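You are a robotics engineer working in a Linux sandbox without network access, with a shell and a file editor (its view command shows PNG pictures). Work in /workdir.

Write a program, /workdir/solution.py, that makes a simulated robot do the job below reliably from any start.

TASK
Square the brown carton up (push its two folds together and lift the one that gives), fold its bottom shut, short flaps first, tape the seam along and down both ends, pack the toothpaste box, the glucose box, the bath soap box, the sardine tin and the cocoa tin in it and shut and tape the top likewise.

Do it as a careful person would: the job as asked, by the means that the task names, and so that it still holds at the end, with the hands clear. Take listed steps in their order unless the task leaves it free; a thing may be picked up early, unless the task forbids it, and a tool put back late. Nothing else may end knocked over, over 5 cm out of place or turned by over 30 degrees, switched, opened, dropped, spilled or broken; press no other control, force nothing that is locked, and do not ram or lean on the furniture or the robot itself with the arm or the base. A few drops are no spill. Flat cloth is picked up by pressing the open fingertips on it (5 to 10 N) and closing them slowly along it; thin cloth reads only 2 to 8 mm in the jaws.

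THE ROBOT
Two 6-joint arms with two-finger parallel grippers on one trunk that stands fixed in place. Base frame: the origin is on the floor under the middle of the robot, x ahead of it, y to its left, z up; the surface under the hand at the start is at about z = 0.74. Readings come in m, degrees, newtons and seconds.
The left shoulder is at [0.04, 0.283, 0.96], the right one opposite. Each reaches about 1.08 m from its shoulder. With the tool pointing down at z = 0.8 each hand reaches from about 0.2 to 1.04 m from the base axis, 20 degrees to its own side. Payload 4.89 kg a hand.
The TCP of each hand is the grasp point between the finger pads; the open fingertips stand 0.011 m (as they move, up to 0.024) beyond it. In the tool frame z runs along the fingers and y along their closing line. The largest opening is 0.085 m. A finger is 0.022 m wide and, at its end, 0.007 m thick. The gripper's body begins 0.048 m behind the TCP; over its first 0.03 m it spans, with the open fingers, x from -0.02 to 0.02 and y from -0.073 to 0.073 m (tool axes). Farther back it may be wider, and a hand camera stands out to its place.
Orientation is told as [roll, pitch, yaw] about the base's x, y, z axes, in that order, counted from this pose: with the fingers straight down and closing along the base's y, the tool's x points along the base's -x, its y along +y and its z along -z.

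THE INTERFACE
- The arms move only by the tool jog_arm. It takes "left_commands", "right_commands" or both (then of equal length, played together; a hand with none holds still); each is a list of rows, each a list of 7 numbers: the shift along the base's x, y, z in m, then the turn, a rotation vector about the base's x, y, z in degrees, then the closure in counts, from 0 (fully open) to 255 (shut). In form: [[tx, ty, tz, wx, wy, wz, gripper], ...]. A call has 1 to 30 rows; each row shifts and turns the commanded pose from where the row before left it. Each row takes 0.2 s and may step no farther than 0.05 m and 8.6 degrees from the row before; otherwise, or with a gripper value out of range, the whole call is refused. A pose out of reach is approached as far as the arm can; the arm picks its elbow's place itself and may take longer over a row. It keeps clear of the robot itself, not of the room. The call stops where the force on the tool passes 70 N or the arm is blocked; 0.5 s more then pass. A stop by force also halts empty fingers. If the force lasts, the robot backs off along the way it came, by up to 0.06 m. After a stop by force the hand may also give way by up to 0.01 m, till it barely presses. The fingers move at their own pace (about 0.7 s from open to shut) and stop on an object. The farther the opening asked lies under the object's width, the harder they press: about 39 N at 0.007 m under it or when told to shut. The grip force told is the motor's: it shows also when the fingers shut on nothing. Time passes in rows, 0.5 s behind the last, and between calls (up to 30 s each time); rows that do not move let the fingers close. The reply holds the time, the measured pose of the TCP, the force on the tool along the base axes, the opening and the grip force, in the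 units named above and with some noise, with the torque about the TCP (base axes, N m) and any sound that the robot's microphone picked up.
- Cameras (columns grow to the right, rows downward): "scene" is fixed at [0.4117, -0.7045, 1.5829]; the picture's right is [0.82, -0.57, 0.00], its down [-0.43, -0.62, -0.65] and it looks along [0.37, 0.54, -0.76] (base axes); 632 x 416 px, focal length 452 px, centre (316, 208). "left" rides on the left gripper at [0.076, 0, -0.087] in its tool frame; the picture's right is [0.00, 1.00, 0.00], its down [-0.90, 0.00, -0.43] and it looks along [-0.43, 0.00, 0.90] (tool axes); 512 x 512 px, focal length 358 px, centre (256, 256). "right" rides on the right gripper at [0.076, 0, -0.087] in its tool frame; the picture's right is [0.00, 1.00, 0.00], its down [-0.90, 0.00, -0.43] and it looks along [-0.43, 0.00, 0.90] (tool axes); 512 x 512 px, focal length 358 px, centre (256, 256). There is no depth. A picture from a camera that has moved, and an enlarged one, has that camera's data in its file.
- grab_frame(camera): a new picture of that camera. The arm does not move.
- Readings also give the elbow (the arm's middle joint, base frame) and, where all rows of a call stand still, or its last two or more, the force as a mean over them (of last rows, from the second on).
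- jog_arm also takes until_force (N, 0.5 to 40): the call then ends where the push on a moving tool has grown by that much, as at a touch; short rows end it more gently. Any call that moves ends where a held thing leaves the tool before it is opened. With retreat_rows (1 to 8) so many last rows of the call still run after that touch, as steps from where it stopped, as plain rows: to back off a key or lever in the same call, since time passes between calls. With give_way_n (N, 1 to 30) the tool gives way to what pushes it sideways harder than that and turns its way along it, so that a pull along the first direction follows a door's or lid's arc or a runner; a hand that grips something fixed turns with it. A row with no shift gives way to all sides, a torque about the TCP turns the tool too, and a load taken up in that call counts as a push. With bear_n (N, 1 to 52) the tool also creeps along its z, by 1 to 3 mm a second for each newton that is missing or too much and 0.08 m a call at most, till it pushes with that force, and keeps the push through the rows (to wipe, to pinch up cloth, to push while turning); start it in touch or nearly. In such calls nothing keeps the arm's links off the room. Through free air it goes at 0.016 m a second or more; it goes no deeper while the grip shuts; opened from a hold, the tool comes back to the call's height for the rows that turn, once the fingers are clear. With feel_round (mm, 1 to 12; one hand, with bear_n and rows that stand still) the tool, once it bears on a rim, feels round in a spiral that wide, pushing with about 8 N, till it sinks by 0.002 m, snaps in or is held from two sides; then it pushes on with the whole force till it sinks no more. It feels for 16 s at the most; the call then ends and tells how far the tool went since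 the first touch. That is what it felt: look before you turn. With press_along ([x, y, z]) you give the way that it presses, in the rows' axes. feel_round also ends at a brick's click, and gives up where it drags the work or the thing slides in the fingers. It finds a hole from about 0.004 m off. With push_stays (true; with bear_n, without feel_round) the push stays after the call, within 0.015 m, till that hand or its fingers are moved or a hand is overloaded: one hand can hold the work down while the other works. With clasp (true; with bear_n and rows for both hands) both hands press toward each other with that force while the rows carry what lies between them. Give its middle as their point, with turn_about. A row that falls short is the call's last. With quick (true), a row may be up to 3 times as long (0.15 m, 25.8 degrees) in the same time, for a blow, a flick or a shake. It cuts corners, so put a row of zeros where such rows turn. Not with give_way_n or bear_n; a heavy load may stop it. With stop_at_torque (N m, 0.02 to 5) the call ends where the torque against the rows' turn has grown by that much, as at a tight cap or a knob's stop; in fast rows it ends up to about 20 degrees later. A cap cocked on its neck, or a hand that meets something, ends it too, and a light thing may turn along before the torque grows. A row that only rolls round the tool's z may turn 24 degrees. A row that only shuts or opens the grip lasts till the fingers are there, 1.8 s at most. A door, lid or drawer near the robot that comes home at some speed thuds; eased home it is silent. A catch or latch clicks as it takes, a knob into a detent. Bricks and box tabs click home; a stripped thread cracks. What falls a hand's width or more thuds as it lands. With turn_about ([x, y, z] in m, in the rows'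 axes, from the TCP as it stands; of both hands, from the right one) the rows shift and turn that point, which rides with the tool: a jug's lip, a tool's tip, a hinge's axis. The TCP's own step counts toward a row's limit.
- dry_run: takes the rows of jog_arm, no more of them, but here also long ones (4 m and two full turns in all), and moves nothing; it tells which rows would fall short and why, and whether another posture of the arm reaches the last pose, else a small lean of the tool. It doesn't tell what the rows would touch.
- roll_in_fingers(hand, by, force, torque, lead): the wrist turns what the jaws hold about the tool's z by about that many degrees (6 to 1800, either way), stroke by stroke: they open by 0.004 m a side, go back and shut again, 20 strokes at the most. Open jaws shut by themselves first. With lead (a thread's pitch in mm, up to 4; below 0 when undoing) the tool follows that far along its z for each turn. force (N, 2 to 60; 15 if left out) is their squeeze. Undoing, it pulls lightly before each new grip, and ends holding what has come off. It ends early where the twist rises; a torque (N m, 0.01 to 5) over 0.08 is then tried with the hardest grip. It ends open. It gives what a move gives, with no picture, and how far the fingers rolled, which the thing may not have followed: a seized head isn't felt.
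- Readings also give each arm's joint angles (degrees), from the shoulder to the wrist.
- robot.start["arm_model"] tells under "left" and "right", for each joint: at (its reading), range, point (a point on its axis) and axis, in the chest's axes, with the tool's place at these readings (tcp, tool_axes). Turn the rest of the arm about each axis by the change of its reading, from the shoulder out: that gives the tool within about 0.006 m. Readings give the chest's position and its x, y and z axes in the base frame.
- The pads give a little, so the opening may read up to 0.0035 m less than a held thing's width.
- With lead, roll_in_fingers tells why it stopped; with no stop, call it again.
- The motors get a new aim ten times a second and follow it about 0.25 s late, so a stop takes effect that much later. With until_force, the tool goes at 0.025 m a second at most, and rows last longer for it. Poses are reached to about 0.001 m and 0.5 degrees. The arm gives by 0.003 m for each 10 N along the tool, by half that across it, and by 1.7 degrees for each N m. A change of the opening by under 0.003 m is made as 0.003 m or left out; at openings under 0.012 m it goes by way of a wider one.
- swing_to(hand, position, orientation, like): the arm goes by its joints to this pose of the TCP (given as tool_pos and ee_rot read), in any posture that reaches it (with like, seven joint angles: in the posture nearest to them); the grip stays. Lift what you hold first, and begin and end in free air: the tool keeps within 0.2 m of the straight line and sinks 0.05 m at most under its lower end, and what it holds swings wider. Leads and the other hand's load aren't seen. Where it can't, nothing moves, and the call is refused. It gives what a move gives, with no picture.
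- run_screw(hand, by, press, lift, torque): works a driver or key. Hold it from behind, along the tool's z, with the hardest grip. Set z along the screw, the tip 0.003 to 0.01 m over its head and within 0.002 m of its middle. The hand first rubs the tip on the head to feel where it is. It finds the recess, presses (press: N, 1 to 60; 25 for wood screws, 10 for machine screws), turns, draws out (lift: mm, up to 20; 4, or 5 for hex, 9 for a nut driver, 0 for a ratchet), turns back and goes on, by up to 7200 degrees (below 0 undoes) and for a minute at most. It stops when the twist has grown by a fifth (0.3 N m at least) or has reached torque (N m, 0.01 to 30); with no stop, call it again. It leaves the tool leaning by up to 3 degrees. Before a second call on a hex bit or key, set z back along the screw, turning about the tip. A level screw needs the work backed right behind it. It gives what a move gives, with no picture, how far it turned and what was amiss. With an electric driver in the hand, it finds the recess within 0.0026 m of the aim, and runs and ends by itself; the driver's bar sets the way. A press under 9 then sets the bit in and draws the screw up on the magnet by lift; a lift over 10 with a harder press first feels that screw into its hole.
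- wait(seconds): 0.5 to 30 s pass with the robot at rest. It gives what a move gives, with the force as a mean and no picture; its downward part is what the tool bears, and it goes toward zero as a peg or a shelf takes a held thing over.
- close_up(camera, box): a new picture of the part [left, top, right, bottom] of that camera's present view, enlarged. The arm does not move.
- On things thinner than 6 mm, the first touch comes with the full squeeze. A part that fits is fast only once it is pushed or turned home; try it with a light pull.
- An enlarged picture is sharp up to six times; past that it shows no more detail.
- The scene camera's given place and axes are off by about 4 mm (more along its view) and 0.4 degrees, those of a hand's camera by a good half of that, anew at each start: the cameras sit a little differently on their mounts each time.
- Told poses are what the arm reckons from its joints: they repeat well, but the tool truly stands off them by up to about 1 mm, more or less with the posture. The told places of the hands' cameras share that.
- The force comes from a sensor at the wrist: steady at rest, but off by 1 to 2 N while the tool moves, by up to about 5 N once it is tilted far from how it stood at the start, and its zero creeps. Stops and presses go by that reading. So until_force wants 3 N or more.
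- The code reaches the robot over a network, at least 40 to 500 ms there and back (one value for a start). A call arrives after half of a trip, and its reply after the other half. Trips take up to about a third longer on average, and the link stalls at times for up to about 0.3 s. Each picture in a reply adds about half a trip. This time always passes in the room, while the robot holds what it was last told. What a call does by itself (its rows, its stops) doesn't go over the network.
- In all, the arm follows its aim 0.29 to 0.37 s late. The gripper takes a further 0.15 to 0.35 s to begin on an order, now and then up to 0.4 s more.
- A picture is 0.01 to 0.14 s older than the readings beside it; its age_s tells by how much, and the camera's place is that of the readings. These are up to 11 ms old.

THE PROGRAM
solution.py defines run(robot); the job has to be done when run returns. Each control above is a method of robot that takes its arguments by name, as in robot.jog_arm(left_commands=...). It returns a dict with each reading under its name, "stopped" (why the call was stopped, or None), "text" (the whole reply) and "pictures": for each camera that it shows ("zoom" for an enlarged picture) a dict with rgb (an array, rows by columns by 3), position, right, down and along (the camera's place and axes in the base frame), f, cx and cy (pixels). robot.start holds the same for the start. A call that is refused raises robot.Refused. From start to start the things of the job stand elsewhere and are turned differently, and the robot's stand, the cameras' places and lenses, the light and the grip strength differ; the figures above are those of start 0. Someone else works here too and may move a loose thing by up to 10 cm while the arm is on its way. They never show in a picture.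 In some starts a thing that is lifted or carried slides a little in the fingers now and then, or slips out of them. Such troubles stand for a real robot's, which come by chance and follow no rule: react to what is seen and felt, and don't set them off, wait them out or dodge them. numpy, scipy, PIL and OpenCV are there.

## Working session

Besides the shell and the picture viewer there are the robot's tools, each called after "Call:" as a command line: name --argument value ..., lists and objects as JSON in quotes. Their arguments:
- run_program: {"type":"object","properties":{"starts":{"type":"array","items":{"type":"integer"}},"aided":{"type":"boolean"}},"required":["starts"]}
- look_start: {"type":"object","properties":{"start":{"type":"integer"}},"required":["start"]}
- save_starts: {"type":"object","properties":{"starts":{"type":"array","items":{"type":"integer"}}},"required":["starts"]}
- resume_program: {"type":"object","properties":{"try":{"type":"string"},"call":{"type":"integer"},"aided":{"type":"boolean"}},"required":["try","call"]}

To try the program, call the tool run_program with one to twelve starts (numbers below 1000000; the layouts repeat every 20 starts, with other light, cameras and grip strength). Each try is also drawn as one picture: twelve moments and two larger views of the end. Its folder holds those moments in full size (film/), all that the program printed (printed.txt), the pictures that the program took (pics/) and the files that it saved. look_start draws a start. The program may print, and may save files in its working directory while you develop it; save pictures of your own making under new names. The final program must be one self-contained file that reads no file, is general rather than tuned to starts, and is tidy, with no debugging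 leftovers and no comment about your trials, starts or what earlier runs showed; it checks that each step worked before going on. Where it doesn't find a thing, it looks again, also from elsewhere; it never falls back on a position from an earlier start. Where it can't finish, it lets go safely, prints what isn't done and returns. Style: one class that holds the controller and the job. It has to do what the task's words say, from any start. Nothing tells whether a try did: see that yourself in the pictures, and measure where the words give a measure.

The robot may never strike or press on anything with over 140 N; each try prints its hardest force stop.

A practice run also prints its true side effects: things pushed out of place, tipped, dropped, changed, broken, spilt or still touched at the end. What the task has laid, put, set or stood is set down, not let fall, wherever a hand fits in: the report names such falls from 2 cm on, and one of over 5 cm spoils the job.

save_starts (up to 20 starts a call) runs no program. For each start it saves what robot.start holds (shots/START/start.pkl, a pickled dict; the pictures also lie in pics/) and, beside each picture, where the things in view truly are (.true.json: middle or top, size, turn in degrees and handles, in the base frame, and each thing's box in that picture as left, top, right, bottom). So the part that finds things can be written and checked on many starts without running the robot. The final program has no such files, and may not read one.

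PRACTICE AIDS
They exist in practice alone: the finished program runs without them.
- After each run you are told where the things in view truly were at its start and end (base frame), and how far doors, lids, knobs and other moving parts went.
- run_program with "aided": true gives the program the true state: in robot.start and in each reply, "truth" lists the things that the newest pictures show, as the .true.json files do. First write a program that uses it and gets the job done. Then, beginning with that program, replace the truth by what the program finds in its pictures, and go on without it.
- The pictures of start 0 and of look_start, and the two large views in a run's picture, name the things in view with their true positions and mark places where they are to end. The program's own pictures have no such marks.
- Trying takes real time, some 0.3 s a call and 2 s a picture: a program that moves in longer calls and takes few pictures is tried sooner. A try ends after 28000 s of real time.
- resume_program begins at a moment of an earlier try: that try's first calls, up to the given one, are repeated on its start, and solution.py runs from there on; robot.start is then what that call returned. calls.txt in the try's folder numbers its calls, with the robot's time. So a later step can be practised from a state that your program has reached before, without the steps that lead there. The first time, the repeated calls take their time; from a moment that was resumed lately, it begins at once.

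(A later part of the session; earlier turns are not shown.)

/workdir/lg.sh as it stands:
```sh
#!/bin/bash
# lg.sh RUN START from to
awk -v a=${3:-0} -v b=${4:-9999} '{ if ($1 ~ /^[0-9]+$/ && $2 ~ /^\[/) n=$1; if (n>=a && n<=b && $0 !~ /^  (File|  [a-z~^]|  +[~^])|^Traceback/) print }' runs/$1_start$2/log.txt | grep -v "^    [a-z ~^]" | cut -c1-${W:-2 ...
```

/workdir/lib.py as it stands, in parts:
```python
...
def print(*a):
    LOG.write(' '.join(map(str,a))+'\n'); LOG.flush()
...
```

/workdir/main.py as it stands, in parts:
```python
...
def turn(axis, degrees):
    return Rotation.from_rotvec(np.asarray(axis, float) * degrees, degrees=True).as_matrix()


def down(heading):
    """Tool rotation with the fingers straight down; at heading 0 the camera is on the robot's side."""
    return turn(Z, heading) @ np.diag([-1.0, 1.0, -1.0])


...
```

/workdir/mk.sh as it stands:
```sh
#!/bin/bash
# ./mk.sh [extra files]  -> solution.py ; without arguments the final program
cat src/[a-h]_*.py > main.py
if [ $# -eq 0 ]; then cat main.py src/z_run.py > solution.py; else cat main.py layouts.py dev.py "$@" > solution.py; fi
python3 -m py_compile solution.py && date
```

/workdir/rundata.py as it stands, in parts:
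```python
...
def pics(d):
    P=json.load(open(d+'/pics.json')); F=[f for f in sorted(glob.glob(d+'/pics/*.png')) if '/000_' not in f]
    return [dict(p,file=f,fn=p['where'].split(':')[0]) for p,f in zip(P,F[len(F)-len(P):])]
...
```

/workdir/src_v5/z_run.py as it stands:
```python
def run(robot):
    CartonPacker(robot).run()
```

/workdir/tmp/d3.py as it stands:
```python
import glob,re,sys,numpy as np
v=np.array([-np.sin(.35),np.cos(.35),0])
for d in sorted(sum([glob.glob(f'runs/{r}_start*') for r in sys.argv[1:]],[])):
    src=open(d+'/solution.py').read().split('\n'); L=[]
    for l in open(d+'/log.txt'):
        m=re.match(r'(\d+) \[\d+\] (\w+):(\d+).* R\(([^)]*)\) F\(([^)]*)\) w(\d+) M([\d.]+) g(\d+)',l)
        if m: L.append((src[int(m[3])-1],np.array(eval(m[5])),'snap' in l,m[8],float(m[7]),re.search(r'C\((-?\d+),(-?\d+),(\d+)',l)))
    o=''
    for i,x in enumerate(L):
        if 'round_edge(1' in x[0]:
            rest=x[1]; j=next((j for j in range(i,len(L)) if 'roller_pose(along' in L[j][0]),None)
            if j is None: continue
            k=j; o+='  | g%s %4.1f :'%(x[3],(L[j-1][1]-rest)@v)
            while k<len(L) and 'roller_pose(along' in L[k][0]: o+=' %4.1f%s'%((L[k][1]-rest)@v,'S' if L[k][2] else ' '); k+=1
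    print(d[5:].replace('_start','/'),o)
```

```bash
cd /workdir && cat src/f_tape.py
```

```text
    # ---------------------------------------------------------------- taping

    def gun_pose(self, rotation, gun_point, point, opening=SHUT):
        """The right hand's pose that puts a point of the tape gun, so turned, at that point."""
        tool = rotation @ turn(Y, -self.sag) @ GUN_TO_TOOL
        return backed((point + rotation @ (GUN_GRIP - gun_point), tool, opening), PAD_MIDDLE)

    def held_gun(self):
        """The origin and rotation of the tape gun in the right hand."""
        position, tool = self.measured("right")
        rotation = tool @ GUN_TO_TOOL.T @ turn(Y, self.sag)
        return position + PAD_MIDDLE * tool[:, 2] - rotation @ GUN_GRIP, rotation

    def lying_gun_pose(self, place, lift=0.0, opening=SHUT, pitch=0.0):
        """The gun over a place, its nose lifted so high and its handle raised by the pitch."""
        return self.gun_pose(turn(Z, place[2]) @ turn(Y, pitch), GUN_NOSE, on_table(place, GUN_NOSE + lift * Z), opening)

    def roller_pose(self, along, height, handle):
        """The roller on the seam's plane, so high over the hinges; the handle points that many degrees up from +v."""
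        rotation = self.axes() @ turn(Y, -90) @ turn(Z, 270 - handle)
        return self.gun_pose(rotation, GUN_ROLLER, self.at(0, along, self.hinge + height))

    def approach_gun(self):
        """Brings the right hand over the tape gun and finds it from there; a fallen gun is first laid on its plate."""
        self.sag = 0.0
        for _ in range(8):
            if GUN not in self.places:
                self.seek(GUN, "right")
            place, posture = self.places[GUN], self.posture[GUN]
            self.travel({"right": self.lying_gun_pose(place, 0.12 if posture < 2 else 0.24, 0.06)}, height=1.02)
            try:
                self.find_thing(GUN, "right")
            except RuntimeError:
                del self.places[GUN]
                continue
            if apart(place, self.places[GUN], 360) < 0.03:
                if not self.posture[GUN]:
                    return
                self.succeeds(self.turn_gun_over if self.posture[GUN] == 1 else self.tip_gun, hands=["right"])
        raise RuntimeError("the tape gun does not lie still on its plate")

    def grip_gun(self, pose, width):
        if self.move({"right": [pose]}, guard=8):
            raise RuntimeError("the fingers met something at the tape gun")
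        self.set_opening("right", SHUT)
        if abs(self.width("right") - width) > 0.005:
            raise RuntimeError("the tape gun is not properly in the fingers")

    def tip_gun(self):
        """Takes the gun that stands on edge by its roll, carries it to its home and tips it onto its plate."""
        def pose(place, lift, opening=SHUT, tilt=0.0):
            rotation = turn(X, -side * tilt)
            point = on_table(place, edge + rotation @ (grip - edge) + lift * Z)
            return point, turn(Z, place[2]) @ rotation @ down(180), opening

        start, posture = self.places.pop(GUN), self.posture[GUN]
        side = np.sign(GUN_POSTURES[posture][0])
        grip, edge = resting(GUN_HUB, posture) * [1, 0, 1] + [0.015, 0, 0.045], side * GUN_MIDDLE[2] * Y
        goal = self.gun_home * [1, 1, 0] + [0, -0.06 * side, 15]
        self.fly({"right": [pose(start, 0.15, OPEN)]})
        self.grip_gun(pose(start, 0, OPEN), ROLL_WIDTH)
        self.move({"right": [pose(start, 0.02), pose(goal, 0.02)] + [pose(goal, 0.003, tilt=tilt) for tilt in range(0, 46, 5)]}, step=0.025)
        self.set_opening("right", OPEN)
        self.fly({"right": [backed(self.aim["right"], 0.07)]}, step=0.015)

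    def turn_gun_over(self):
        """Hangs the upturned gun by the end of its handle, and lays it down over its nose the other way, at its home."""
        def pose(point, heading, lean, opening=SHUT):
            return backed((point, turn(Z, heading) @ turn(Y, -lean) @ down(0), opening), PAD_MIDDLE)

        def over_nose(elevation):
            return length * (np.sin(elevation) * Z - np.cos(elevation) * turn(Z, home[2]) @ X) + GUN_END[2] * np.cos(elevation) * Z

        length, place, home = GUN_NOSE[0] - GUN_END[0], self.places.pop(GUN), self.gun_home
        end, heading = on_table(place, resting(GUN_END, 1) + 0.005 * Z), lean_and_heading(down(place[2] + 180))[2]
        self.travel({"right": pose(end + 0.07 * Z, heading, -20, 0.05)}, height=0.95)
        self.grip_gun(pose(end, heading, -20, 0.05), HANDLE_WIDTH)
        carried = np.linspace([*end[:2], TABLE + length + 0.03, heading], [*home[:2], TABLE + length + 0.03, home[2]], 13)
        self.move({"right": [pose(state[:3], state[3], 30) for state in carried] + [pose(carried[-1, :3], home[2], 92)]}, step=0.025)
        if not self.move({"right": [pose(on_table(home, [0, 0, 0.16]), home[2], 92)]}, guard=4):
            raise RuntimeError("the tape gun's nose does not meet the table")
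        point = backed(self.measured("right") + (SHUT,), -PAD_MIDDLE)[0]
        elevations = np.linspace(np.radians(80), 0, 81)
        start = min(elevations, key=lambda elevation: abs(TABLE + over_nose(elevation)[2] - point[2]))
        self.move({"right": [pose(point + over_nose(elevation) - over_nose(start), home[2], lean)
                             for elevation, lean in np.linspace([start, 92], [0.01, 25], 25)[1:]]})
        self.set_opening("right", 0.05)
        self.places[GUN], self.posture[GUN] = home, 0
        self.fly({"right": [shifted(self.aim["right"], 0.1 * Z)]})

    def take_gun(self):
        self.approach_gun()
        place = self.places[GUN]
        self.fly({"right": [self.lying_gun_pose(place, 0.04, 0.06)]})
        self.grip_gun(self.lying_gun_pose(place, 0, 0.06), HANDLE_WIDTH)
        self.hub_at_grasp = self.hub_offset()
        if np.linalg.norm(self.hub_at_grasp) > 0.012:
            raise RuntimeError("the tape gun is not seen where it belongs in the fingers")
        self.taken["right"] = GUN
        del self.places[GUN]
        self.gun_home = place if self.gun_home is None else self.gun_home
        pitches = np.linspace(0, 1, 9)[1:] ** 1.5 * HANGING
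        self.move({"right": [self.lying_gun_pose(place, pitch / HANGING * 0.015, pitch=pitch) for pitch in pitches]})
        self.check_gun()

    def check_gun(self):
        """Allows for the angle by which the gun has turned between the pads; it may not have slid far."""
        slid, swing = self.hub_offset() - self.hub_at_grasp, np.cross(Y, GUN_HUB - GUN_GRIP)
        angle = slid @ swing / (swing @ swing)
        self.sag += np.degrees(np.clip(angle, -0.4, 0.4))
        if abs(self.sag) > 9 or np.linalg.norm(slid - angle * swing) > 0.005:
            raise RuntimeError("the tape gun has slid in the fingers")

    def gun_turning_place(self):
        return self.at(-0.055, -0.40, 0.24)

    def ready_gun(self):
        """Takes the tape gun and brings it upright, with its roller off the right end wall."""
        self.take_gun()
        start, ready = self.aim["right"], self.roller_pose(-HALF_V - 0.04, -TAPE_DOWN, 142)
        above = self.gun_turning_place()
        self.move({"right": [shifted(start, 0.02 * Z), shifted(start, 0.06 * Z), (above, start[1], SHUT),
                             (above, ready[1], SHUT), ready]})
        self.check_gun()

    def return_gun(self, guard=None):
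        """Lays the tape gun down where it was taken, on a way that clears flaps that have sprung back."""
        start, above, home = self.aim["right"], self.gun_turning_place(), self.gun_home
        hanging = self.lying_gun_pose(home, 0.075, pitch=HANGING)
        origin, gun = self.held_gun()
        way = [shifted(start, 0.06 * Z), (above, hanging[1], SHUT), hanging]
        if gun[2, 2] < 0.6:
            below = TABLE + self.hinge + 0.085 - (origin + gun @ GUN_ROLLER)[2]
            way[:1] = [shifted(start, Z * max(0.0, below)), self.roller_pose(-HALF_V - 0.04, 0.085, 100),
                       (above, self.roller_pose(0, 0, 142)[1], SHUT)]
        elif np.linalg.norm((origin + gun @ GUN_NOSE - on_table(home, GUN_NOSE))[:2]) < 0.05:
            way = []
        way += [self.lying_gun_pose(home, 0.02, pitch=pitch) for pitch in np.linspace(HANGING, 0, 6)]
        if self.move({"right": way}, guard=guard):
            raise RuntimeError("the tape gun met something on its way back")
        self.places[GUN] = home
        self.move({"right": [self.lying_gun_pose(home, -0.008)]}, guard=6)
        self.set_opening("right", 0.06)
        self.fly({"right": [self.lying_gun_pose(home, 0.12, 0.06)]})

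    def see_gun_home(self):
        """Makes sure that the tape gun, if it has been taken, lies where it was found."""
        for _ in range(5):
            if self.gun_home is None:
                return
            self.approach_gun()
            if apart(self.places[GUN], self.gun_home, 360) < 0.03:
                self.gun_home = None
            elif self.succeeds(self.take_gun, hands=["right"]):
                self.succeeds(self.return_gun, hands=["right"])
        raise RuntimeError("the tape gun is not back in its place")

    def roll(self, path, inward, force, rest, depth):
        """Rolls through (along, height, handle) steps and holds the push; gives the depth that this takes."""
        for state in path:
            self.move({"right": [shifted(self.roller_pose(*state), depth * inward)]}, step=0.012)
            push = (rest - self.force("right")) @ inward
            depth += float(np.clip((force - push) / STIFFNESS, -0.002, 0.002))
        return depth

    def corner_hold(self):
        """The left hand leaves the seam and pins the carton down by its far left corner."""
        u, v = self.axes().T[:2]
        rotation = self.axes() @ turn(Y, 27) @ turn(X, -20) @ down(-135)
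        hold = touching(rotation, SHUT, self.at(0.066, 0.07, self.hinge + CARD / 2), Z, gap=0.003)
        off = shifted(self.aim["left"], 0.03 * (v + Z), 0.05)
        self.fly({"left": [shifted(off, -0.02 * (v + Z), self.aim["left"][2]), off, shifted(off, 0.03 * (u + v)),
                           shifted(off, 0.05 * (u + v), SHUT), shifted(hold, 0.04 * Z + 0.05 * v + 0.02 * u), hold]})
        self.press({"left": -Z}, 20.0, 0.025)

    def tape_seam(self):
        """Runs the gun up the right end, along the seam and down the left end, and cuts the tape."""
        u, v = self.axes().T[:2]
        top = CARD / 2 + ROLLER_RADIUS
        wall = HALF_V + top

        def round_edge(side, gap, handles):
            """Poses that carry the roller round the top edge of an end wall, from that wall up to the top."""
            return [self.roller_pose(side * (wall - ROLLER_RADIUS + (ROLLER_RADIUS + gap) * np.cos(angle)),
                                     CARD / 2 + ROLLER_RADIUS * np.sin(angle), handle)
                    for angle, handle in zip(np.linspace(0, np.pi / 2, len(handles)), handles)]

        self.press({"left": -Z}, 16.0, 0.02, {"left": np.zeros(3)})
        self.move({"right": [self.roller_pose(-wall - 0.008, -TAPE_DOWN, 142)]}, step=0.015)
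        rest = self.force("right")
        depth = self.press({"right": v}, 7.5, 0.03)["right"] - 0.008
        depth = self.roll([(-wall, height, 142) for height in np.linspace(-TAPE_DOWN, -0.004, 5)[1:]], v, 7.0, rest, depth)
        self.carton = self.carton + [*(depth - 0.003) * v[:2], 0]
        self.move({"right": round_edge(-1, 0.0, np.linspace(142, 65, 7))}, step=0.02, sweep=6)

        rest = self.force("right")
        self.move({"right": [self.roller_pose(-HALF_V + 0.009, top, 65)]})
        depth = self.press({"right": -Z}, 9.0, 0.02, {"right": rest})["right"]
        depth = self.roll([(along, top, 65) for along in np.linspace(-HALF_V, -0.015, 5)[1:]], -Z, 9.0, rest, depth)
        self.corner_hold()
        self.roll([(along, top, 65) for along in np.linspace(-0.015, HALF_V, 6)[1:]], -Z, 9.0, rest, depth)

        self.move({"right": round_edge(1, 0.003, np.linspace(20, 65, 5))[::-1]}, step=0.02, sweep=6)
        rest = self.force("right")
        depth, lowest = -0.002, -TAPE_DOWN - 0.003
        for state in np.linspace((wall, -0.017, 20), (wall, lowest, 32), 5):
            self.move({"right": [shifted(self.roller_pose(*state), -depth * v)]}, step=0.012)
            depth += self.press({"right": -v}, 6.0, 0.025, {"right": rest})["right"]

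        self.sounds = ""
        for handle in (40, 46, 50, 53, 56, 59):
            self.move({"right": [self.roller_pose(wall - depth, lowest, handle)]}, sweep=5)
            if "snap" in self.sounds:
                break
            depth += self.press({"right": -v}, 5.0, 0.025, {"right": rest})["right"]
        self.move({"right": [self.roller_pose(wall + 0.05, lowest, 62)]}, step=0.008)
        if "snap" not in self.sounds:
            self.move({"right": [self.roller_pose(wall + 0.1, lowest + 0.02, 75)]}, step=0.008)
        self.fly({"left": [shifted(self.aim["left"], 0.05 * Z + 0.03 * u), shifted(self.aim["left"], 0.14 * Z + 0.08 * u + 0.3 * v)]})
```

```bash
cd /workdir && cat > tmp/reach.py <<'E'
import sys; sys.path.insert(0,'.')
import numpy as np, ik as K
from main import turn,down,X,Y,Z
from scipy.optimize import brentq
B=np.array([.06,.42])
for lean,az in((0,0),(35,0),(20,180),(35,180),(20,90),(35,90),(20,-90),(35,-90)):
    o=f'lean {lean} az {az}: '
    for z in(.77,.85,.9,.95,1.02,1.08,1.2):
        R=turn(Z,az-30)@turn(Y,-lean)@down(0)
        f=lambda r:K.ik(1,np.array([*(B+r*np.array([np.cos(-.52),np.sin(-.52)])),z]),R)[1]
        r=brentq(f,.5,1.2); W=np.array([*(B+r*np.array([np.cos(-.52),np.sin(-.52)])),z])-.242*R[:,2]
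        o+=f' {r:.3f}/{np.linalg.norm(W[:2]-B):.3f}/{np.linalg.norm(W-[*B,.96]):.3f}'
    print(o)
E
./mk.sh; python3 tmp/reach.py; sed -i "s/'roller_pose(along'/'roller_pose(wall - depth'/g" tmp/d3.py; python3 tmp/d3.py 040; for s in 73 79 80 81 82 83 84 85 86; do grep -n snap runs/040_start$s/log.txt | sed 's/ L(.*R(/ R(/' | cut -c1-90 | tr '\n' '|'; echo; done
```

```text
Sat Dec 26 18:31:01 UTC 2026
lean 0 az 0:  0.925/0.925/0.926 0.916/0.916/0.925 0.906/0.906/0.924 0.893/0.893/0.923 0.869/0.869/0.920 0.843/0.843/0.917 0.771/0.771/0.909
lean 35 az 0:  1.046/0.908/0.908 1.047/0.908/0.913 1.044/0.905/0.915 1.037/0.898/0.918 1.023/0.884/0.921 1.005/0.867/0.923 0.954/0.816/0.926
lean 20 az 180:  0.835/0.918/0.918 0.824/0.907/0.914 0.813/0.896/0.911 0.799/0.882/0.908 0.773/0.856/0.903 0.745/0.828/0.898 0.669/0.751/0.885
lean 35 az 180:  0.768/0.906/0.906 0.757/0.896/0.901 0.747/0.886/0.896 0.733/0.872/0.892 0.708/0.847/0.885 0.680/0.819/0.879 0.606/0.745/0.864
lean 20 az 90:  0.922/0.926/0.927 0.915/0.918/0.926 0.906/0.910/0.925 0.894/0.898/0.924 0.872/0.876/0.922 0.847/0.851/0.919 0.779/0.783/0.912
lean 35 az 90:  0.917/0.926/0.927 0.912/0.922/0.926 0.905/0.915/0.925 0.895/0.905/0.924 0.875/0.885/0.922 0.852/0.863/0.919 0.789/0.800/0.913
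lean 20 az -90:  0.921/0.925/0.926 0.912/0.917/0.924 0.903/0.907/0.922 0.890/0.895/0.921 0.867/0.871/0.917 0.841/0.845/0.914 0.769/0.774/0.904
lean 35 az -90:  0.913/0.924/0.924 0.906/0.917/0.922 0.898/0.909/0.919 0.886/0.898/0.917 0.864/0.876/0.913 0.839/0.851/0.908 0.770/0.783/0.897
040/73   | g23  6.2 :  3.0   | g23  5.4 :  3.6 
040/79   | g22  6.7 :  4.6   5.7   5.6S  | g22  7.5 :  4.4   3.5 
040/80   | g32  5.4 :  3.8   | g32  5.9 :  3.6 
040/81   | g34  5.6 :  3.4   | g34  5.7 :  3.6 
040/82   | g42  5.6 :  4.9   4.3   4.9S  | g42  6.4 :  4.1 
040/83   | g26  5.8 :  5.1   2.9   | g26  7.5 :  4.8   4.1 
040/84   | g43  5.7 :  3.6   | g44  6.3 :  6.6   4.3   6.6S
040/85   | g25  6.0 :  5.1   2.5   | g25  5.2 :  3.6 
040/86   | g26  6.2 :  3.5   | g26  5.6 :  3.7 
040/87   | g23  5.5 :  3.5 
129:130 [213] tape_seam:1057 R(478,20,1070) F(-2.1,-4.0,-5.1) w22 M0.61 g22 ## heard: snap|279:278 [530] roll:1000 R(660,-500,900) F(-0.8,-10.5,-6.3) w22 M0.51 g23 ## heard: snap, r|306:305 [569] tape_seam:1046 R(464,50,913) F(-3.2,0.8,-1.7) w22 M0.89 g23 ## heard: snap, |315:314 [578] tape_seam:1051 R(482,-1,947) F(-3.9,4.1,-1.2) w22 M1.14 g22 ## heard: snap b|
126:127 [239] tape_seam:1051 R(479,-8,1028) F(0.0,4.9,-0.9) w22 M0.77 g23 ## heard: snap b|279:278 [596] roll:1000 R(669,-493,886) F(0.3,-4.5,-3.9) w22 M0.88 g23 ## heard: snap, rip|314:313 [651] tape_seam:1046 R(468,37,910) F(-1.4,6.2,1.4) w22 M1.02 g23 ## heard: snap, r|320:319 [659] tape_seam:1051 R(485,-6,946) F(-1.3,6.5,-0.5) w22 M0.94 g23 ## heard: snap b|
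178:180 [300] tape_seam:1051 R(554,55,1027) F(-1.8,8.9,-3.0) w22 M0.88 g32 ## heard: snap |341:341 [640] roll:1000 R(739,-432,885) F(3.4,-4.2,-4.2) w22 M0.90 g32 ## heard: snap, rip|373:373 [684] tape_seam:1046 R(534,98,909) F(-1.4,7.7,-2.8) w22 M0.71 g32 ## heard: snap, |380:380 [692] tape_seam:1051 R(551,54,945) F(-1.5,8.2,-2.8) w22 M0.91 g32 ## heard: snap b|
146:148 [247] tape_seam:1057 R(492,30,1071) F(-0.3,0.0,-4.8) w22 M0.08 g33 ## heard: snap |318:317 [618] roll:1000 R(687,-488,886) F(1.0,-3.0,-6.4) w22 M0.81 g33 ## heard: snap, rip|349:348 [663] tape_seam:1046 R(488,54,913) F(-2.6,8.3,-3.2) w22 M0.48 g34 ## heard: snap, |357:356 [672] tape_seam:1051 R(507,4,946) F(-2.9,7.9,-3.8) w22 M0.73 g34 ## heard: snap bb|
147:148 [277] tape_seam:1051 R(471,-21,1028) F(1.5,7.1,-3.2) w22 M0.98 g42 ## heard: snap |297:296 [616] roll:1000 R(657,-513,886) F(5.8,-5.2,-7.4) w22 M0.74 g42 ## heard: snap, rip|332:331 [666] tape_seam:1046 R(463,20,909) F(2.1,7.7,-2.9) w22 M0.65 g42 ## heard: snap, r|336:335 [671] tape_seam:1051 R(479,-22,945) F(2.2,6.5,-4.9) w22 M0.91 g42 ## heard: snap b|
173:175 [297] tape_seam:1051 R(487,-15,1028) F(-4.9,7.2,-3.2) w22 M0.74 g26 ## heard: snap|326:326 [616] roll:1000 R(662,-496,886) F(-0.7,-3.8,-7.8) w22 M0.83 g26 ## heard: snap, ri|365:365 [668] tape_seam:1046 R(470,34,910) F(-4.8,6.6,-2.5) w22 M0.67 g26 ## heard: snap, |370:370 [674] tape_seam:1051 R(486,-9,945) F(-3.3,4.4,-4.9) w22 M0.75 g26 ## heard: snap b|
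129:131 [249] tape_seam:1051 R(489,6,1029) F(-6.2,5.6,-9.2) w22 M1.15 g43 ## heard: snap b|295:294 [630] roll:1000 R(660,-492,886) F(-1.8,-5.2,-9.2) w22 M0.93 g44 ## heard: snap, ri|323:322 [675] tape_seam:1046 R(472,57,913) F(-5.4,4.5,-11.1) w22 M1.41 g44 ## heard: snap,|327:326 [680] tape_seam:1051 R(489,8,945) F(-4.6,4.0,-10.1) w22 M1.15 g44 ## heard: snap b|
122:123 [208] tape_seam:1051 R(497,5,1028) F(1.0,8.2,-2.1) w22 M0.86 g25 ## heard: snap bb|275:274 [538] roll:1000 R(673,-486,885) F(6.3,-4.8,-5.6) w22 M0.75 g25 ## heard: snap, rip|307:306 [582] tape_seam:1046 R(487,50,909) F(1.2,5.5,-3.0) w22 M0.66 g25 ## heard: snap, r|314:313 [589] tape_seam:1051 R(503,6,945) F(0.5,6.7,-3.2) w22 M0.85 g25 ## heard: snap bbf|
125:126 [246] tape_seam:1051 R(502,4,1028) F(-1.7,5.1,-4.1) w22 M0.78 g26 ## heard: snap b|286:285 [624] roll:1000 R(677,-489,886) F(1.1,-4.9,-6.3) w22 M0.67 g26 ## heard: snap, rip|317:316 [676] tape_seam:1046 R(488,48,908) F(-0.7,3.2,-3.6) w22 M0.56 g25 ## heard: snap, |326:325 [687] tape_seam:1051 R(504,4,945) F(-2.1,6.2,-3.9) w22 M0.83 g25 ## heard: snap bb|
```

```bash
cd /workdir && W=110 ./lg.sh 040 73 106 132 | sed 's/ L([^)]*) F([^)]*) w0//' ; W=130 ./lg.sh 040 81 125 150 | sed 's/ L([^)]*) F([^)]*) w0//'; sed -n 1040,1060p runs/040_start73/solution.py
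```

```text
106 [188] press:501 R(464,63,1003) F(-3.0,-0.9,-2.0) w22 M0.76 g22  bbf=90
107 [188] press:501 R(463,63,1003) F(-2.8,-0.1,-1.4) w22 M0.82 g23  bbf=90
108 [190] press:501 R(463,63,1003) F(-3.5,1.8,-1.0) w22 M0.88 g22 ## heard
109 [190] tape_seam:1046 R(464,58,1001) F(-3.7,3.8,-0.8) w22 M0.86 g23  bbf
110 [191] tape_seam:1046 R(467,52,998) F(-2.5,2.4,-1.3) w22 M0.93 g23 ## h
111 [192] tape_seam:1046 R(468,47,994) F(-2.9,0.8,-1.5) w22 M0.86 g23  bbf=
112 [193] press:501 R(469,46,995) F(-3.6,2.2,-1.1) w22 M0.93 g22  bbf=90 C(
113 [194] tape_seam:1046 R(471,40,991) F(-3.3,1.3,-1.4) w22 M0.98 g23  bbf=
114 [195] press:501 R(471,40,991) F(-3.6,1.1,-2.0) w22 M1.01 g23  bbf=90 C(
115 [196] press:501 R(471,40,991) F(-3.5,0.9,-2.3) w22 M1.02 g23  bbf=90 C(
116 [197] press:501 R(471,39,992) F(-3.5,2.5,-1.5) w22 M1.09 g23  bbf=90 C(
117 [198] tape_seam:1051 R(478,21,1008) F(-2.4,-0.5,-3.2) w22 M1.13 g23  bb
118 [199] press:501 R(478,21,1009) F(-2.7,0.9,-3.2) w22 M1.12 g23  bbf=90 C
119 [200] tape_seam:1051 R(484,5,1020) F(-2.5,0.2,-3.4) w22 M1.23 g22  bbf=
120 [202] press:501 R(484,5,1020) F(-2.8,0.5,-3.4) w22 M1.20 g22  bbf=90 C(
121 [202] press:501 R(484,5,1020) F(-3.0,0.1,-3.3) w22 M1.21 g23  bbf=90 C(
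122 [203] press:501 R(484,4,1020) F(-2.5,0.4,-3.4) w22 M1.20 g23  bbf=90 C(
123 [204] press:501 R(484,4,1020) F(-2.6,0.2,-3.9) w22 M1.20 g22  bbf=90 C(
124 [205] press:501 R(484,4,1020) F(-3.1,0.8,-2.6) w22 M1.18 g23  bbf=90 C(
125 [206] tape_seam:1051 R(487,-5,1028) F(-4.0,5.1,-0.6) w22 M1.07 g22  bb
126 [207] tape_seam:1051 R(489,-14,1033) F(-4.5,4.5,0.6) w22 M1.06 g23  bb
127 [208] tape_seam:1051 R(491,-21,1039) F(-5.4,6.6,4.2) w23 M1.06 g23  bb
128 [209] tape_seam:1051 R(494,-29,1044) F(-6.2,9.1,8.6) w23 M1.20 g23  bb
129 [211] tape_seam:1055 R(481,12,1042) F(-1.4,-4.4,-4.0) w22 M0.68 g22  b
130 [213] tape_seam:1057 R(478,20,1070) F(-2.1,-4.0,-5.1) w22 M0.61 g22 ##
131 [216] tape_seam:1058 R(479,21,1070) F(-1.5,-3.6,-4.8) w22 M0.56 g23  bb
132 [222] return_gun:978 R(653,-609,977) F(-1.4,-3.4,-5.3) w22 M0.38 g23  bbf=90 C(501,-246,876)y21t90 fbf=90 
125 [222] press:501 R(475,76,1002) F(-2.0,5.5,-4.5) w22 M0.51 g34  bbf=90 C(512,-232,876)y21t90
126 [223] press:501 R(475,74,1003) F(-2.3,6.6,-4.7) w22 M0.57 g34  bbf=90 C(512,-233,876)y21t90
127 [224] tape_seam:1046 R(477,70,1000) F(-2.7,7.8,-3.2) w22 M0.43 g34  bbf=90 C(512,-233,876)y
128 [225] tape_seam:1046 R(479,65,998) F(-3.4,8.2,-2.5) w22 M0.46 g34 ## heard: rip bbf=90 C(51
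129 [226] tape_seam:1046 R(481,59,995) F(-2.4,6.0,-3.4) w22 M0.48 g34  bbf=90 C(513,-233,876)y
130 [227] press:501 R(481,59,995) F(-2.3,6.0,-3.7) w22 M0.49 g34  bbf=90 C(513,-233,876)y21t90 
131 [228] press:501 R(481,59,994) F(-2.1,5.6,-4.0) w22 M0.53 g34  bbf=90 C(513,-233,876)y21t90
132 [229] press:501 R(482,58,995) F(-3.2,7.8,-3.6) w22 M0.64 g34  bbf=90 C(513,-233,876)y21t90
133 [230] tape_seam:1046 R(484,52,992) F(-2.7,6.4,-2.9) w22 M0.54 g34  bbf=90 C(513,-233,876)y2
134 [231] tape_seam:1051 R(491,34,1008) F(-2.0,4.4,-5.7) w22 M0.78 g34  bbf=90 C(513,-233,876)y
135 [232] press:501 R(491,33,1009) F(-1.6,4.7,-5.9) w22 M0.75 g33  bbf=90 C(513,-233,876)y21t90
136 [233] press:501 R(491,33,1008) F(-1.4,4.6,-5.6) w22 M0.72 g34  bbf=90 C(513,-233,876)y21t9
137 [234] press:501 R(491,33,1009) F(-2.3,5.7,-4.7) w22 M0.76 g34  bbf=90 C(513,-233,876)y21t90
138 [235] tape_seam:1051 R(497,18,1020) F(-2.4,4.7,-4.7) w22 M0.66 g34  bbf=90 C(513,-233,876)y
139 [236] press:501 R(497,18,1020) F(-2.2,4.3,-5.2) w22 M0.65 g33  bbf=90 C(513,-233,876)y21t90
140 [237] press:501 R(498,17,1020) F(-2.3,4.9,-6.0) w22 M0.80 g34  bbf=90 C(513,-233,876)y21t90
141 [238] press:501 R(498,17,1020) F(-2.0,4.8,-5.8) w22 M0.80 g33  bbf=90 C(513,-233,876)y21t90
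142 [239] press:501 R(497,17,1020) F(-2.4,5.9,-4.2) w22 M0.80 g34  bbf=90 C(513,-234,876)y21t90
143 [240] tape_seam:1051 R(500,8,1028) F(-4.5,10.9,-1.0) w22 M0.76 g34  bbf=90 C(514,-235,876)
144 [241] tape_seam:1051 R(502,1,1035) F(-6.3,13.1,1.0) w22 M1.01 g34  bbf=90 C(515,-237,876)y
145 [242] tape_seam:1051 R(504,-7,1040) F(-7.5,14.6,4.9) w22 M0.93 g34  bbf=90 C(517,-239,876)
146 [244] tape_seam:1051 R(507,-15,1046) F(-9.1,18.0,10.3) w23 M1.11 g34  bbf=90 C(517,-239,87
147 [246] tape_seam:1055 R(495,22,1043) F(-0.3,0.5,-5.0) w22 M0.08 g33  bbf=90 C(517,-239,877)
148 [247] tape_seam:1057 R(492,30,1071) F(-0.3,0.0,-4.8) w22 M0.08 g33 ## heard: snap bbf=90 C
149 [250] tape_seam:1058  bbf=90 C(520,-237,876)y23t90 fbf=90 lbf=90 rbf=90
150 [257] return_gun:978 R(682,-593,978) F(-0.4,0.7,-4.2) w22 M0.44 g34  bbf=90 C(520,-237,876)y23t90 fbf=90 lbf=90 rbf=90
        self.roll([(along, top, 65) for along in np.linspace(-0.015, HALF_V, 6)[1:]], -Z, 9.0, rest, depth)

        self.move({"right": round_edge(1, 0.003, np.linspace(20, 65, 5))[::-1]}, step=0.02, sweep=6)
        rest = self.force("right")
        depth, lowest = -0.002, -TAPE_DOWN - 0.003
        for state in np.linspace((wall, -0.017, 20), (wall, lowest, 32), 5):
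            self.move({"right": [shifted(self.roller_pose(*state), -depth * v)]}, step=0.012)
            depth += self.press({"right": -v}, 6.0, 0.025, {"right": rest})["right"]

        self.sounds = ""
        for handle in (40, 46, 50, 53, 56, 59):
            self.move({"right": [self.roller_pose(wall - depth, lowest, handle)]}, sweep=5)
            if "snap" in self.sounds:
                break
            depth += self.press({"right": -v}, 5.0, 0.025, {"right": rest})["right"]
        self.move({"right": [self.roller_pose(wall + 0.05, lowest, 62)]}, step=0.008)
        if "snap" not in self.sounds:
            self.move({"right": [self.roller_pose(wall + 0.1, lowest + 0.02, 75)]}, step=0.008)
        self.fly({"left": [shifted(self.aim["left"], 0.05 * Z + 0.03 * u), shifted(self.aim["left"], 0.14 * Z + 0.08 * u + 0.3 * v)]})

    # ---------------------------------------------------------------- goods
```

```bash
cd /workdir && cat tmp/t5.py; cat rundata.py; sed -n 1,200p dev.py
```

```text
import sys; sys.path.insert(0,'.')
import rundata, numpy as np, cv2
from main import *
rows=[]
for d in sys.argv[1:]:
    P=[p for p in rundata.pics(d) if p['fn']=='find_carton'][-2:]; ims=[]
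    for p in P:
        v=rundata.view(p); c=rundata.true_carton(p['truth'],'top') if 'centre' in p['truth'].get('brown carton',{}) else np.array(p['carton']); side=SIDE[p['camera']]
        uu,zz=np.meshgrid(np.linspace(-.06,.06,240),np.linspace(.12,-.01,260))
        pts=np.stack([uu,np.where(zz>.106,side*(HALF_V+.002-(zz-.106)),side*(HALF_V+.002)),np.minimum(zz,.106)],-1)
        sp=pixels(v,on_table(c,pts)); im=np.stack([sample(v['rgb'][...,k],sp,0) for k in (2,1,0)],-1); im=np.clip(im*1.5,0,255).astype(np.uint8).copy()
        for z in range(0,110,10): y=int((.12-z/1000)*2000); cv2.line(im,(0,y),(20,y),(255,255,255),1); cv2.putText(im,str(z),(22,y+4),0,.35,(255,255,255))
        ims.append(im)
    rows.append(np.vstack(ims))
cv2.imwrite('tmp/m.png',np.hstack(rows))
import json,glob,numpy as np,vis
from main import *
def true_carton(T, state):
    t = T['brown carton']; yaw = wrap(t['yaw'] + 90, 180); Q = turn(Z, yaw); c = np.array(t['centre'])
    if state == 'flat': c = c - .085 * Q[:, 1]
    elif state == 'lying': c = c - .085 * np.cos(np.radians(T['left wall']['now'] if 'left wall' in T else 90)) * Q[:, 1]
    else: c = c + .087 * Q[:, 0] * (1 if c[2] > .84 else -1)
    return np.array([c[0], c[1], yaw])
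def pics(d):
    P=json.load(open(d+'/pics.json')); F=[f for f in sorted(glob.glob(d+'/pics/*.png')) if '/000_' not in f]
    return [dict(p,file=f,fn=p['where'].split(':')[0]) for p,f in zip(P,F[len(F)-len(P):])]
def view(p): return read_view(vis.load(p['file']),p['pose'][p['camera']][2])
import json, traceback, sys, pickle, base64, zlib
np.set_printoptions(precision=4, suppress=True, linewidth=200)
LOG = open('log.txt', 'w')
def log(*a):
    LOG.write(' '.join(map(str, a)) + '\n'); LOG.flush()
def mm(v): return '(' + ','.join(f'{x*1000:.0f}' for x in v) + ')'
class Spy:
    def __init__(s, robot):
        s.robot = robot; s.start = robot.start; s.Refused = robot.Refused; s.T = {}; s.now = {}; s.n = 0; s.pics = []; s.take(robot.start); s.job = None
    def dump(s):
        with open('states.pkl', 'ab') as f: pickle.dump((s.n, {k: v for k, v in s.job.__dict__.items() if k not in ('robot', 'reading', 'fixed')}, s.T), f)
        if len(s.job.fixed): np.save('fixed.npy', s.job.fixed)
    def take(s, r):
        t = r.get('truth')
        if t:
            t = t['things'] if isinstance(t, dict) else t
            s.now = {x['name'].replace('brown carton ', ''): x for x in t}; s.T.update(s.now)
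        return r
    def where(s):
        f = sys._getframe(2); names = []
        while f and len(names) < 6:
            if f.f_code.co_name not in ('move', 'fly', 'follow', '<dictcomp>', '<listcomp>', 'picture', 'set_opening', 'travel'): names.append(f'{f.f_code.co_name}:{f.f_lineno}')
            f = f.f_back
        return names[0]
    def state(s):
        o = []
        for n, t in sorted(s.now.items()):
            k = ''.join(w[0] for w in n.split())
            if 'now' in t and k not in ('bw', 'rw') and abs(t['now'] - (90 if k == 'lw' else 0)) > 1.5: o.append(f"{k}={t['now']:.0f}")
            elif n == 'brown carton' and 'centre' in t: o.append(f"C{mm(t['centre'])}y{t['yaw']+90:.0f}t{t['tilt']}")
        return ' '.join(o)
    def jog_arm(s, **k):
        s.dump(); r = s.take(s.robot.jog_arm(**k)); s.n += 1
        o = f"{s.n} [{r['time_s']:.0f}] {s.where()}"
        for h in SIDE:
            if h + '_commands' in k or np.linalg.norm(r[h + '_wrist_force']) > 5:
                o += f" {h[0].upper()}{mm(r[h+'_tool_pos'])} F(" + ','.join(f'{x:.1f}' for x in r[h + '_wrist_force']) + f") w{r[h+'_grip_width']*1000:.0f}"
                if h == 'right' and abs(r['right_grip_width'] - .022) < .004: o += f" M{np.linalg.norm(r['right_ft_torque']):.2f} g{r['right_grip_force']:.0f}"
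        if r['stopped']: o += ' STOP ' + r['stopped'][11:75]
        ex = [l for l in r['text'].split('\n') if not l.startswith(('stops so', 'left_', 'right_', 'time_s', 'chest', 'left j', 'right j', 'stopped'))]
        log(o, ('## ' + ' / '.join(ex)[:230]) if ex else '', s.state()); return r
    def grab_frame(s, camera):
        s.dump(); r = s.take(s.robot.grab_frame(camera=camera)); s.n += 1
        s.pics.append(dict(n=s.n, camera=camera, where=s.where(), truth=s.now, position=list(map(float, r['pictures'][camera]['position'])),
                           carton=None if s.job.carton is None else list(map(float, s.job.carton)), hinge=s.job.hinge,
                           pose={h: [list(map(float, s.job.reading[h + '_tool_pos'])), list(map(float, s.job.reading[h + '_ee_rot'])), float(s.job.width(h))] for h in SIDE}))
        json.dump(s.pics, open('pics.json', 'w')); return r
    def __getattr__(s, name):
        def call(**k):
            s.dump(); s.n += 1; return s.take(getattr(s.robot, name)(**k))
        return call
NAMES = {'tape gun': 'red tape gun'}
def true_place(T, name):
    t = T[NAMES.get(name, name)]; return np.array([*t['centre'][:2], t['yaw']], float)
def true_carton(T, state):
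    t = T['brown carton']; yaw = wrap(t['yaw'] + 90, 180); Q = turn(Z, yaw); c = np.array(t['centre'])
    if state == 'flat': c = c - .085 * Q[:, 1]
    elif state.startswith('lying'): c = c - .085 * np.cos(np.radians(T.get('left wall', {}).get('now', 90))) * Q[:, 1]
    else: c = c + .087 * Q[:, 0] * (1 if c[2] > .84 else -1)
    return np.array([c[0], c[1], yaw])
class Aided(CartonPacker):
    def see_carton(s, views, stages):
        q = super().see_carton(views, stages); e = ''
        try:
            tr = true_carton(s.robot.now, s.stage); e = mm([*((s.carton - tr)[:2] @ turn(Z, tr[2])[:2, :2]), wrap(s.carton[2] - tr[2], 180) / 1000])
        except Exception: pass
        log('   carton', s.stage, s.carton, f'q{q:.2f}', e); return q
    def sighting(s, name, views, where, base=0.0):
        r = super().sighting(name, views, where, base); log('   thing', name, r[1], f'P{r[2]}' if r[2] else '', f'q{r[0]:.2f}', err(s.robot.T, name, r[1]), where.__name__[:2]); return r
    def hub_offset(s):
        r = super().hub_offset(); log('   hub', np.round(r * 1000, 1), f'sag {s.sag:.1f}'); return r
    def taped(s, views):
        seam = np.array([(0, v, s.hinge) for v in np.linspace(-0.11, 0.11, 12)])
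        log('   tape', np.max([tape_contrast(view, s.carton, seam) for view in views], axis=0).round(2), *[tape_contrast(view, s.carton, np.array([(0, side * HALF_V, s.hinge - z) for z in (0.012, 0.025, 0.038, .05)])).round(2) for view, side in zip(views, SIDE.values())])
        return super().taped(views)
    def let_go(s, hands):
        log('   MISHAP', repr(sys.exc_info()[1])[:150]); super().let_go(hands)
    def find_carton(s, *stages):
        r = super().find_carton(*stages); stages == ('top open',) and goods_state(s); return r
def err(T, n, p):
    if 'centre' not in T.get(NAMES.get(n, n), {}): return '?'
    t = true_place(T, n); return mm([p[0] - t[0], p[1] - t[1], 0 if 'cocoa' in n else wrap(p[2] - t[2], 360 if 'gun' in n else 180) / 1000])
def goods_state(job):
    for n, t in job.robot.now.items():
        if n in GOODS and 'centre' in t: log('     ', n, mm((np.array(t['centre']) - job.at(0, 0, 0)) @ job.axes()), wrap(t['yaw'] - job.carton[2], 180), t['tilt'])
def begin(robot, cls, state=None):
    spy = Spy(robot); job = cls(spy); spy.job = job
    if state:
        spy.n, d, T = pickle.loads(zlib.decompress(base64.b64decode(state))); job.__dict__.update(d); spy.T = {**T, **spy.T}
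    return job
def guarded(f):
    try: f()
    except Exception: log(traceback.format_exc()); print(traceback.format_exc()[-300:])
```

```bash
cd /workdir && cat > tmp/t6.py <<'E'
import sys; sys.path.insert(0,'.')
import rundata, numpy as np, cv2
from main import *
rows=[]
for d in sys.argv[1:]:
    P=[p for p in rundata.pics(d) if p['fn']=='find_carton' and p['camera']=='left' and p['hinge']==.187][:1]
    im=cv2.imread(P[0]['file']); rows.append(im[100:420,96:416])
cv2.imwrite('tmp/m.png',np.hstack(rows))
E
python3 tmp/t6.py runs/040_start73 runs/040_start81 runs/040_start82 runs/040_start85
```

```text
(no output)
```

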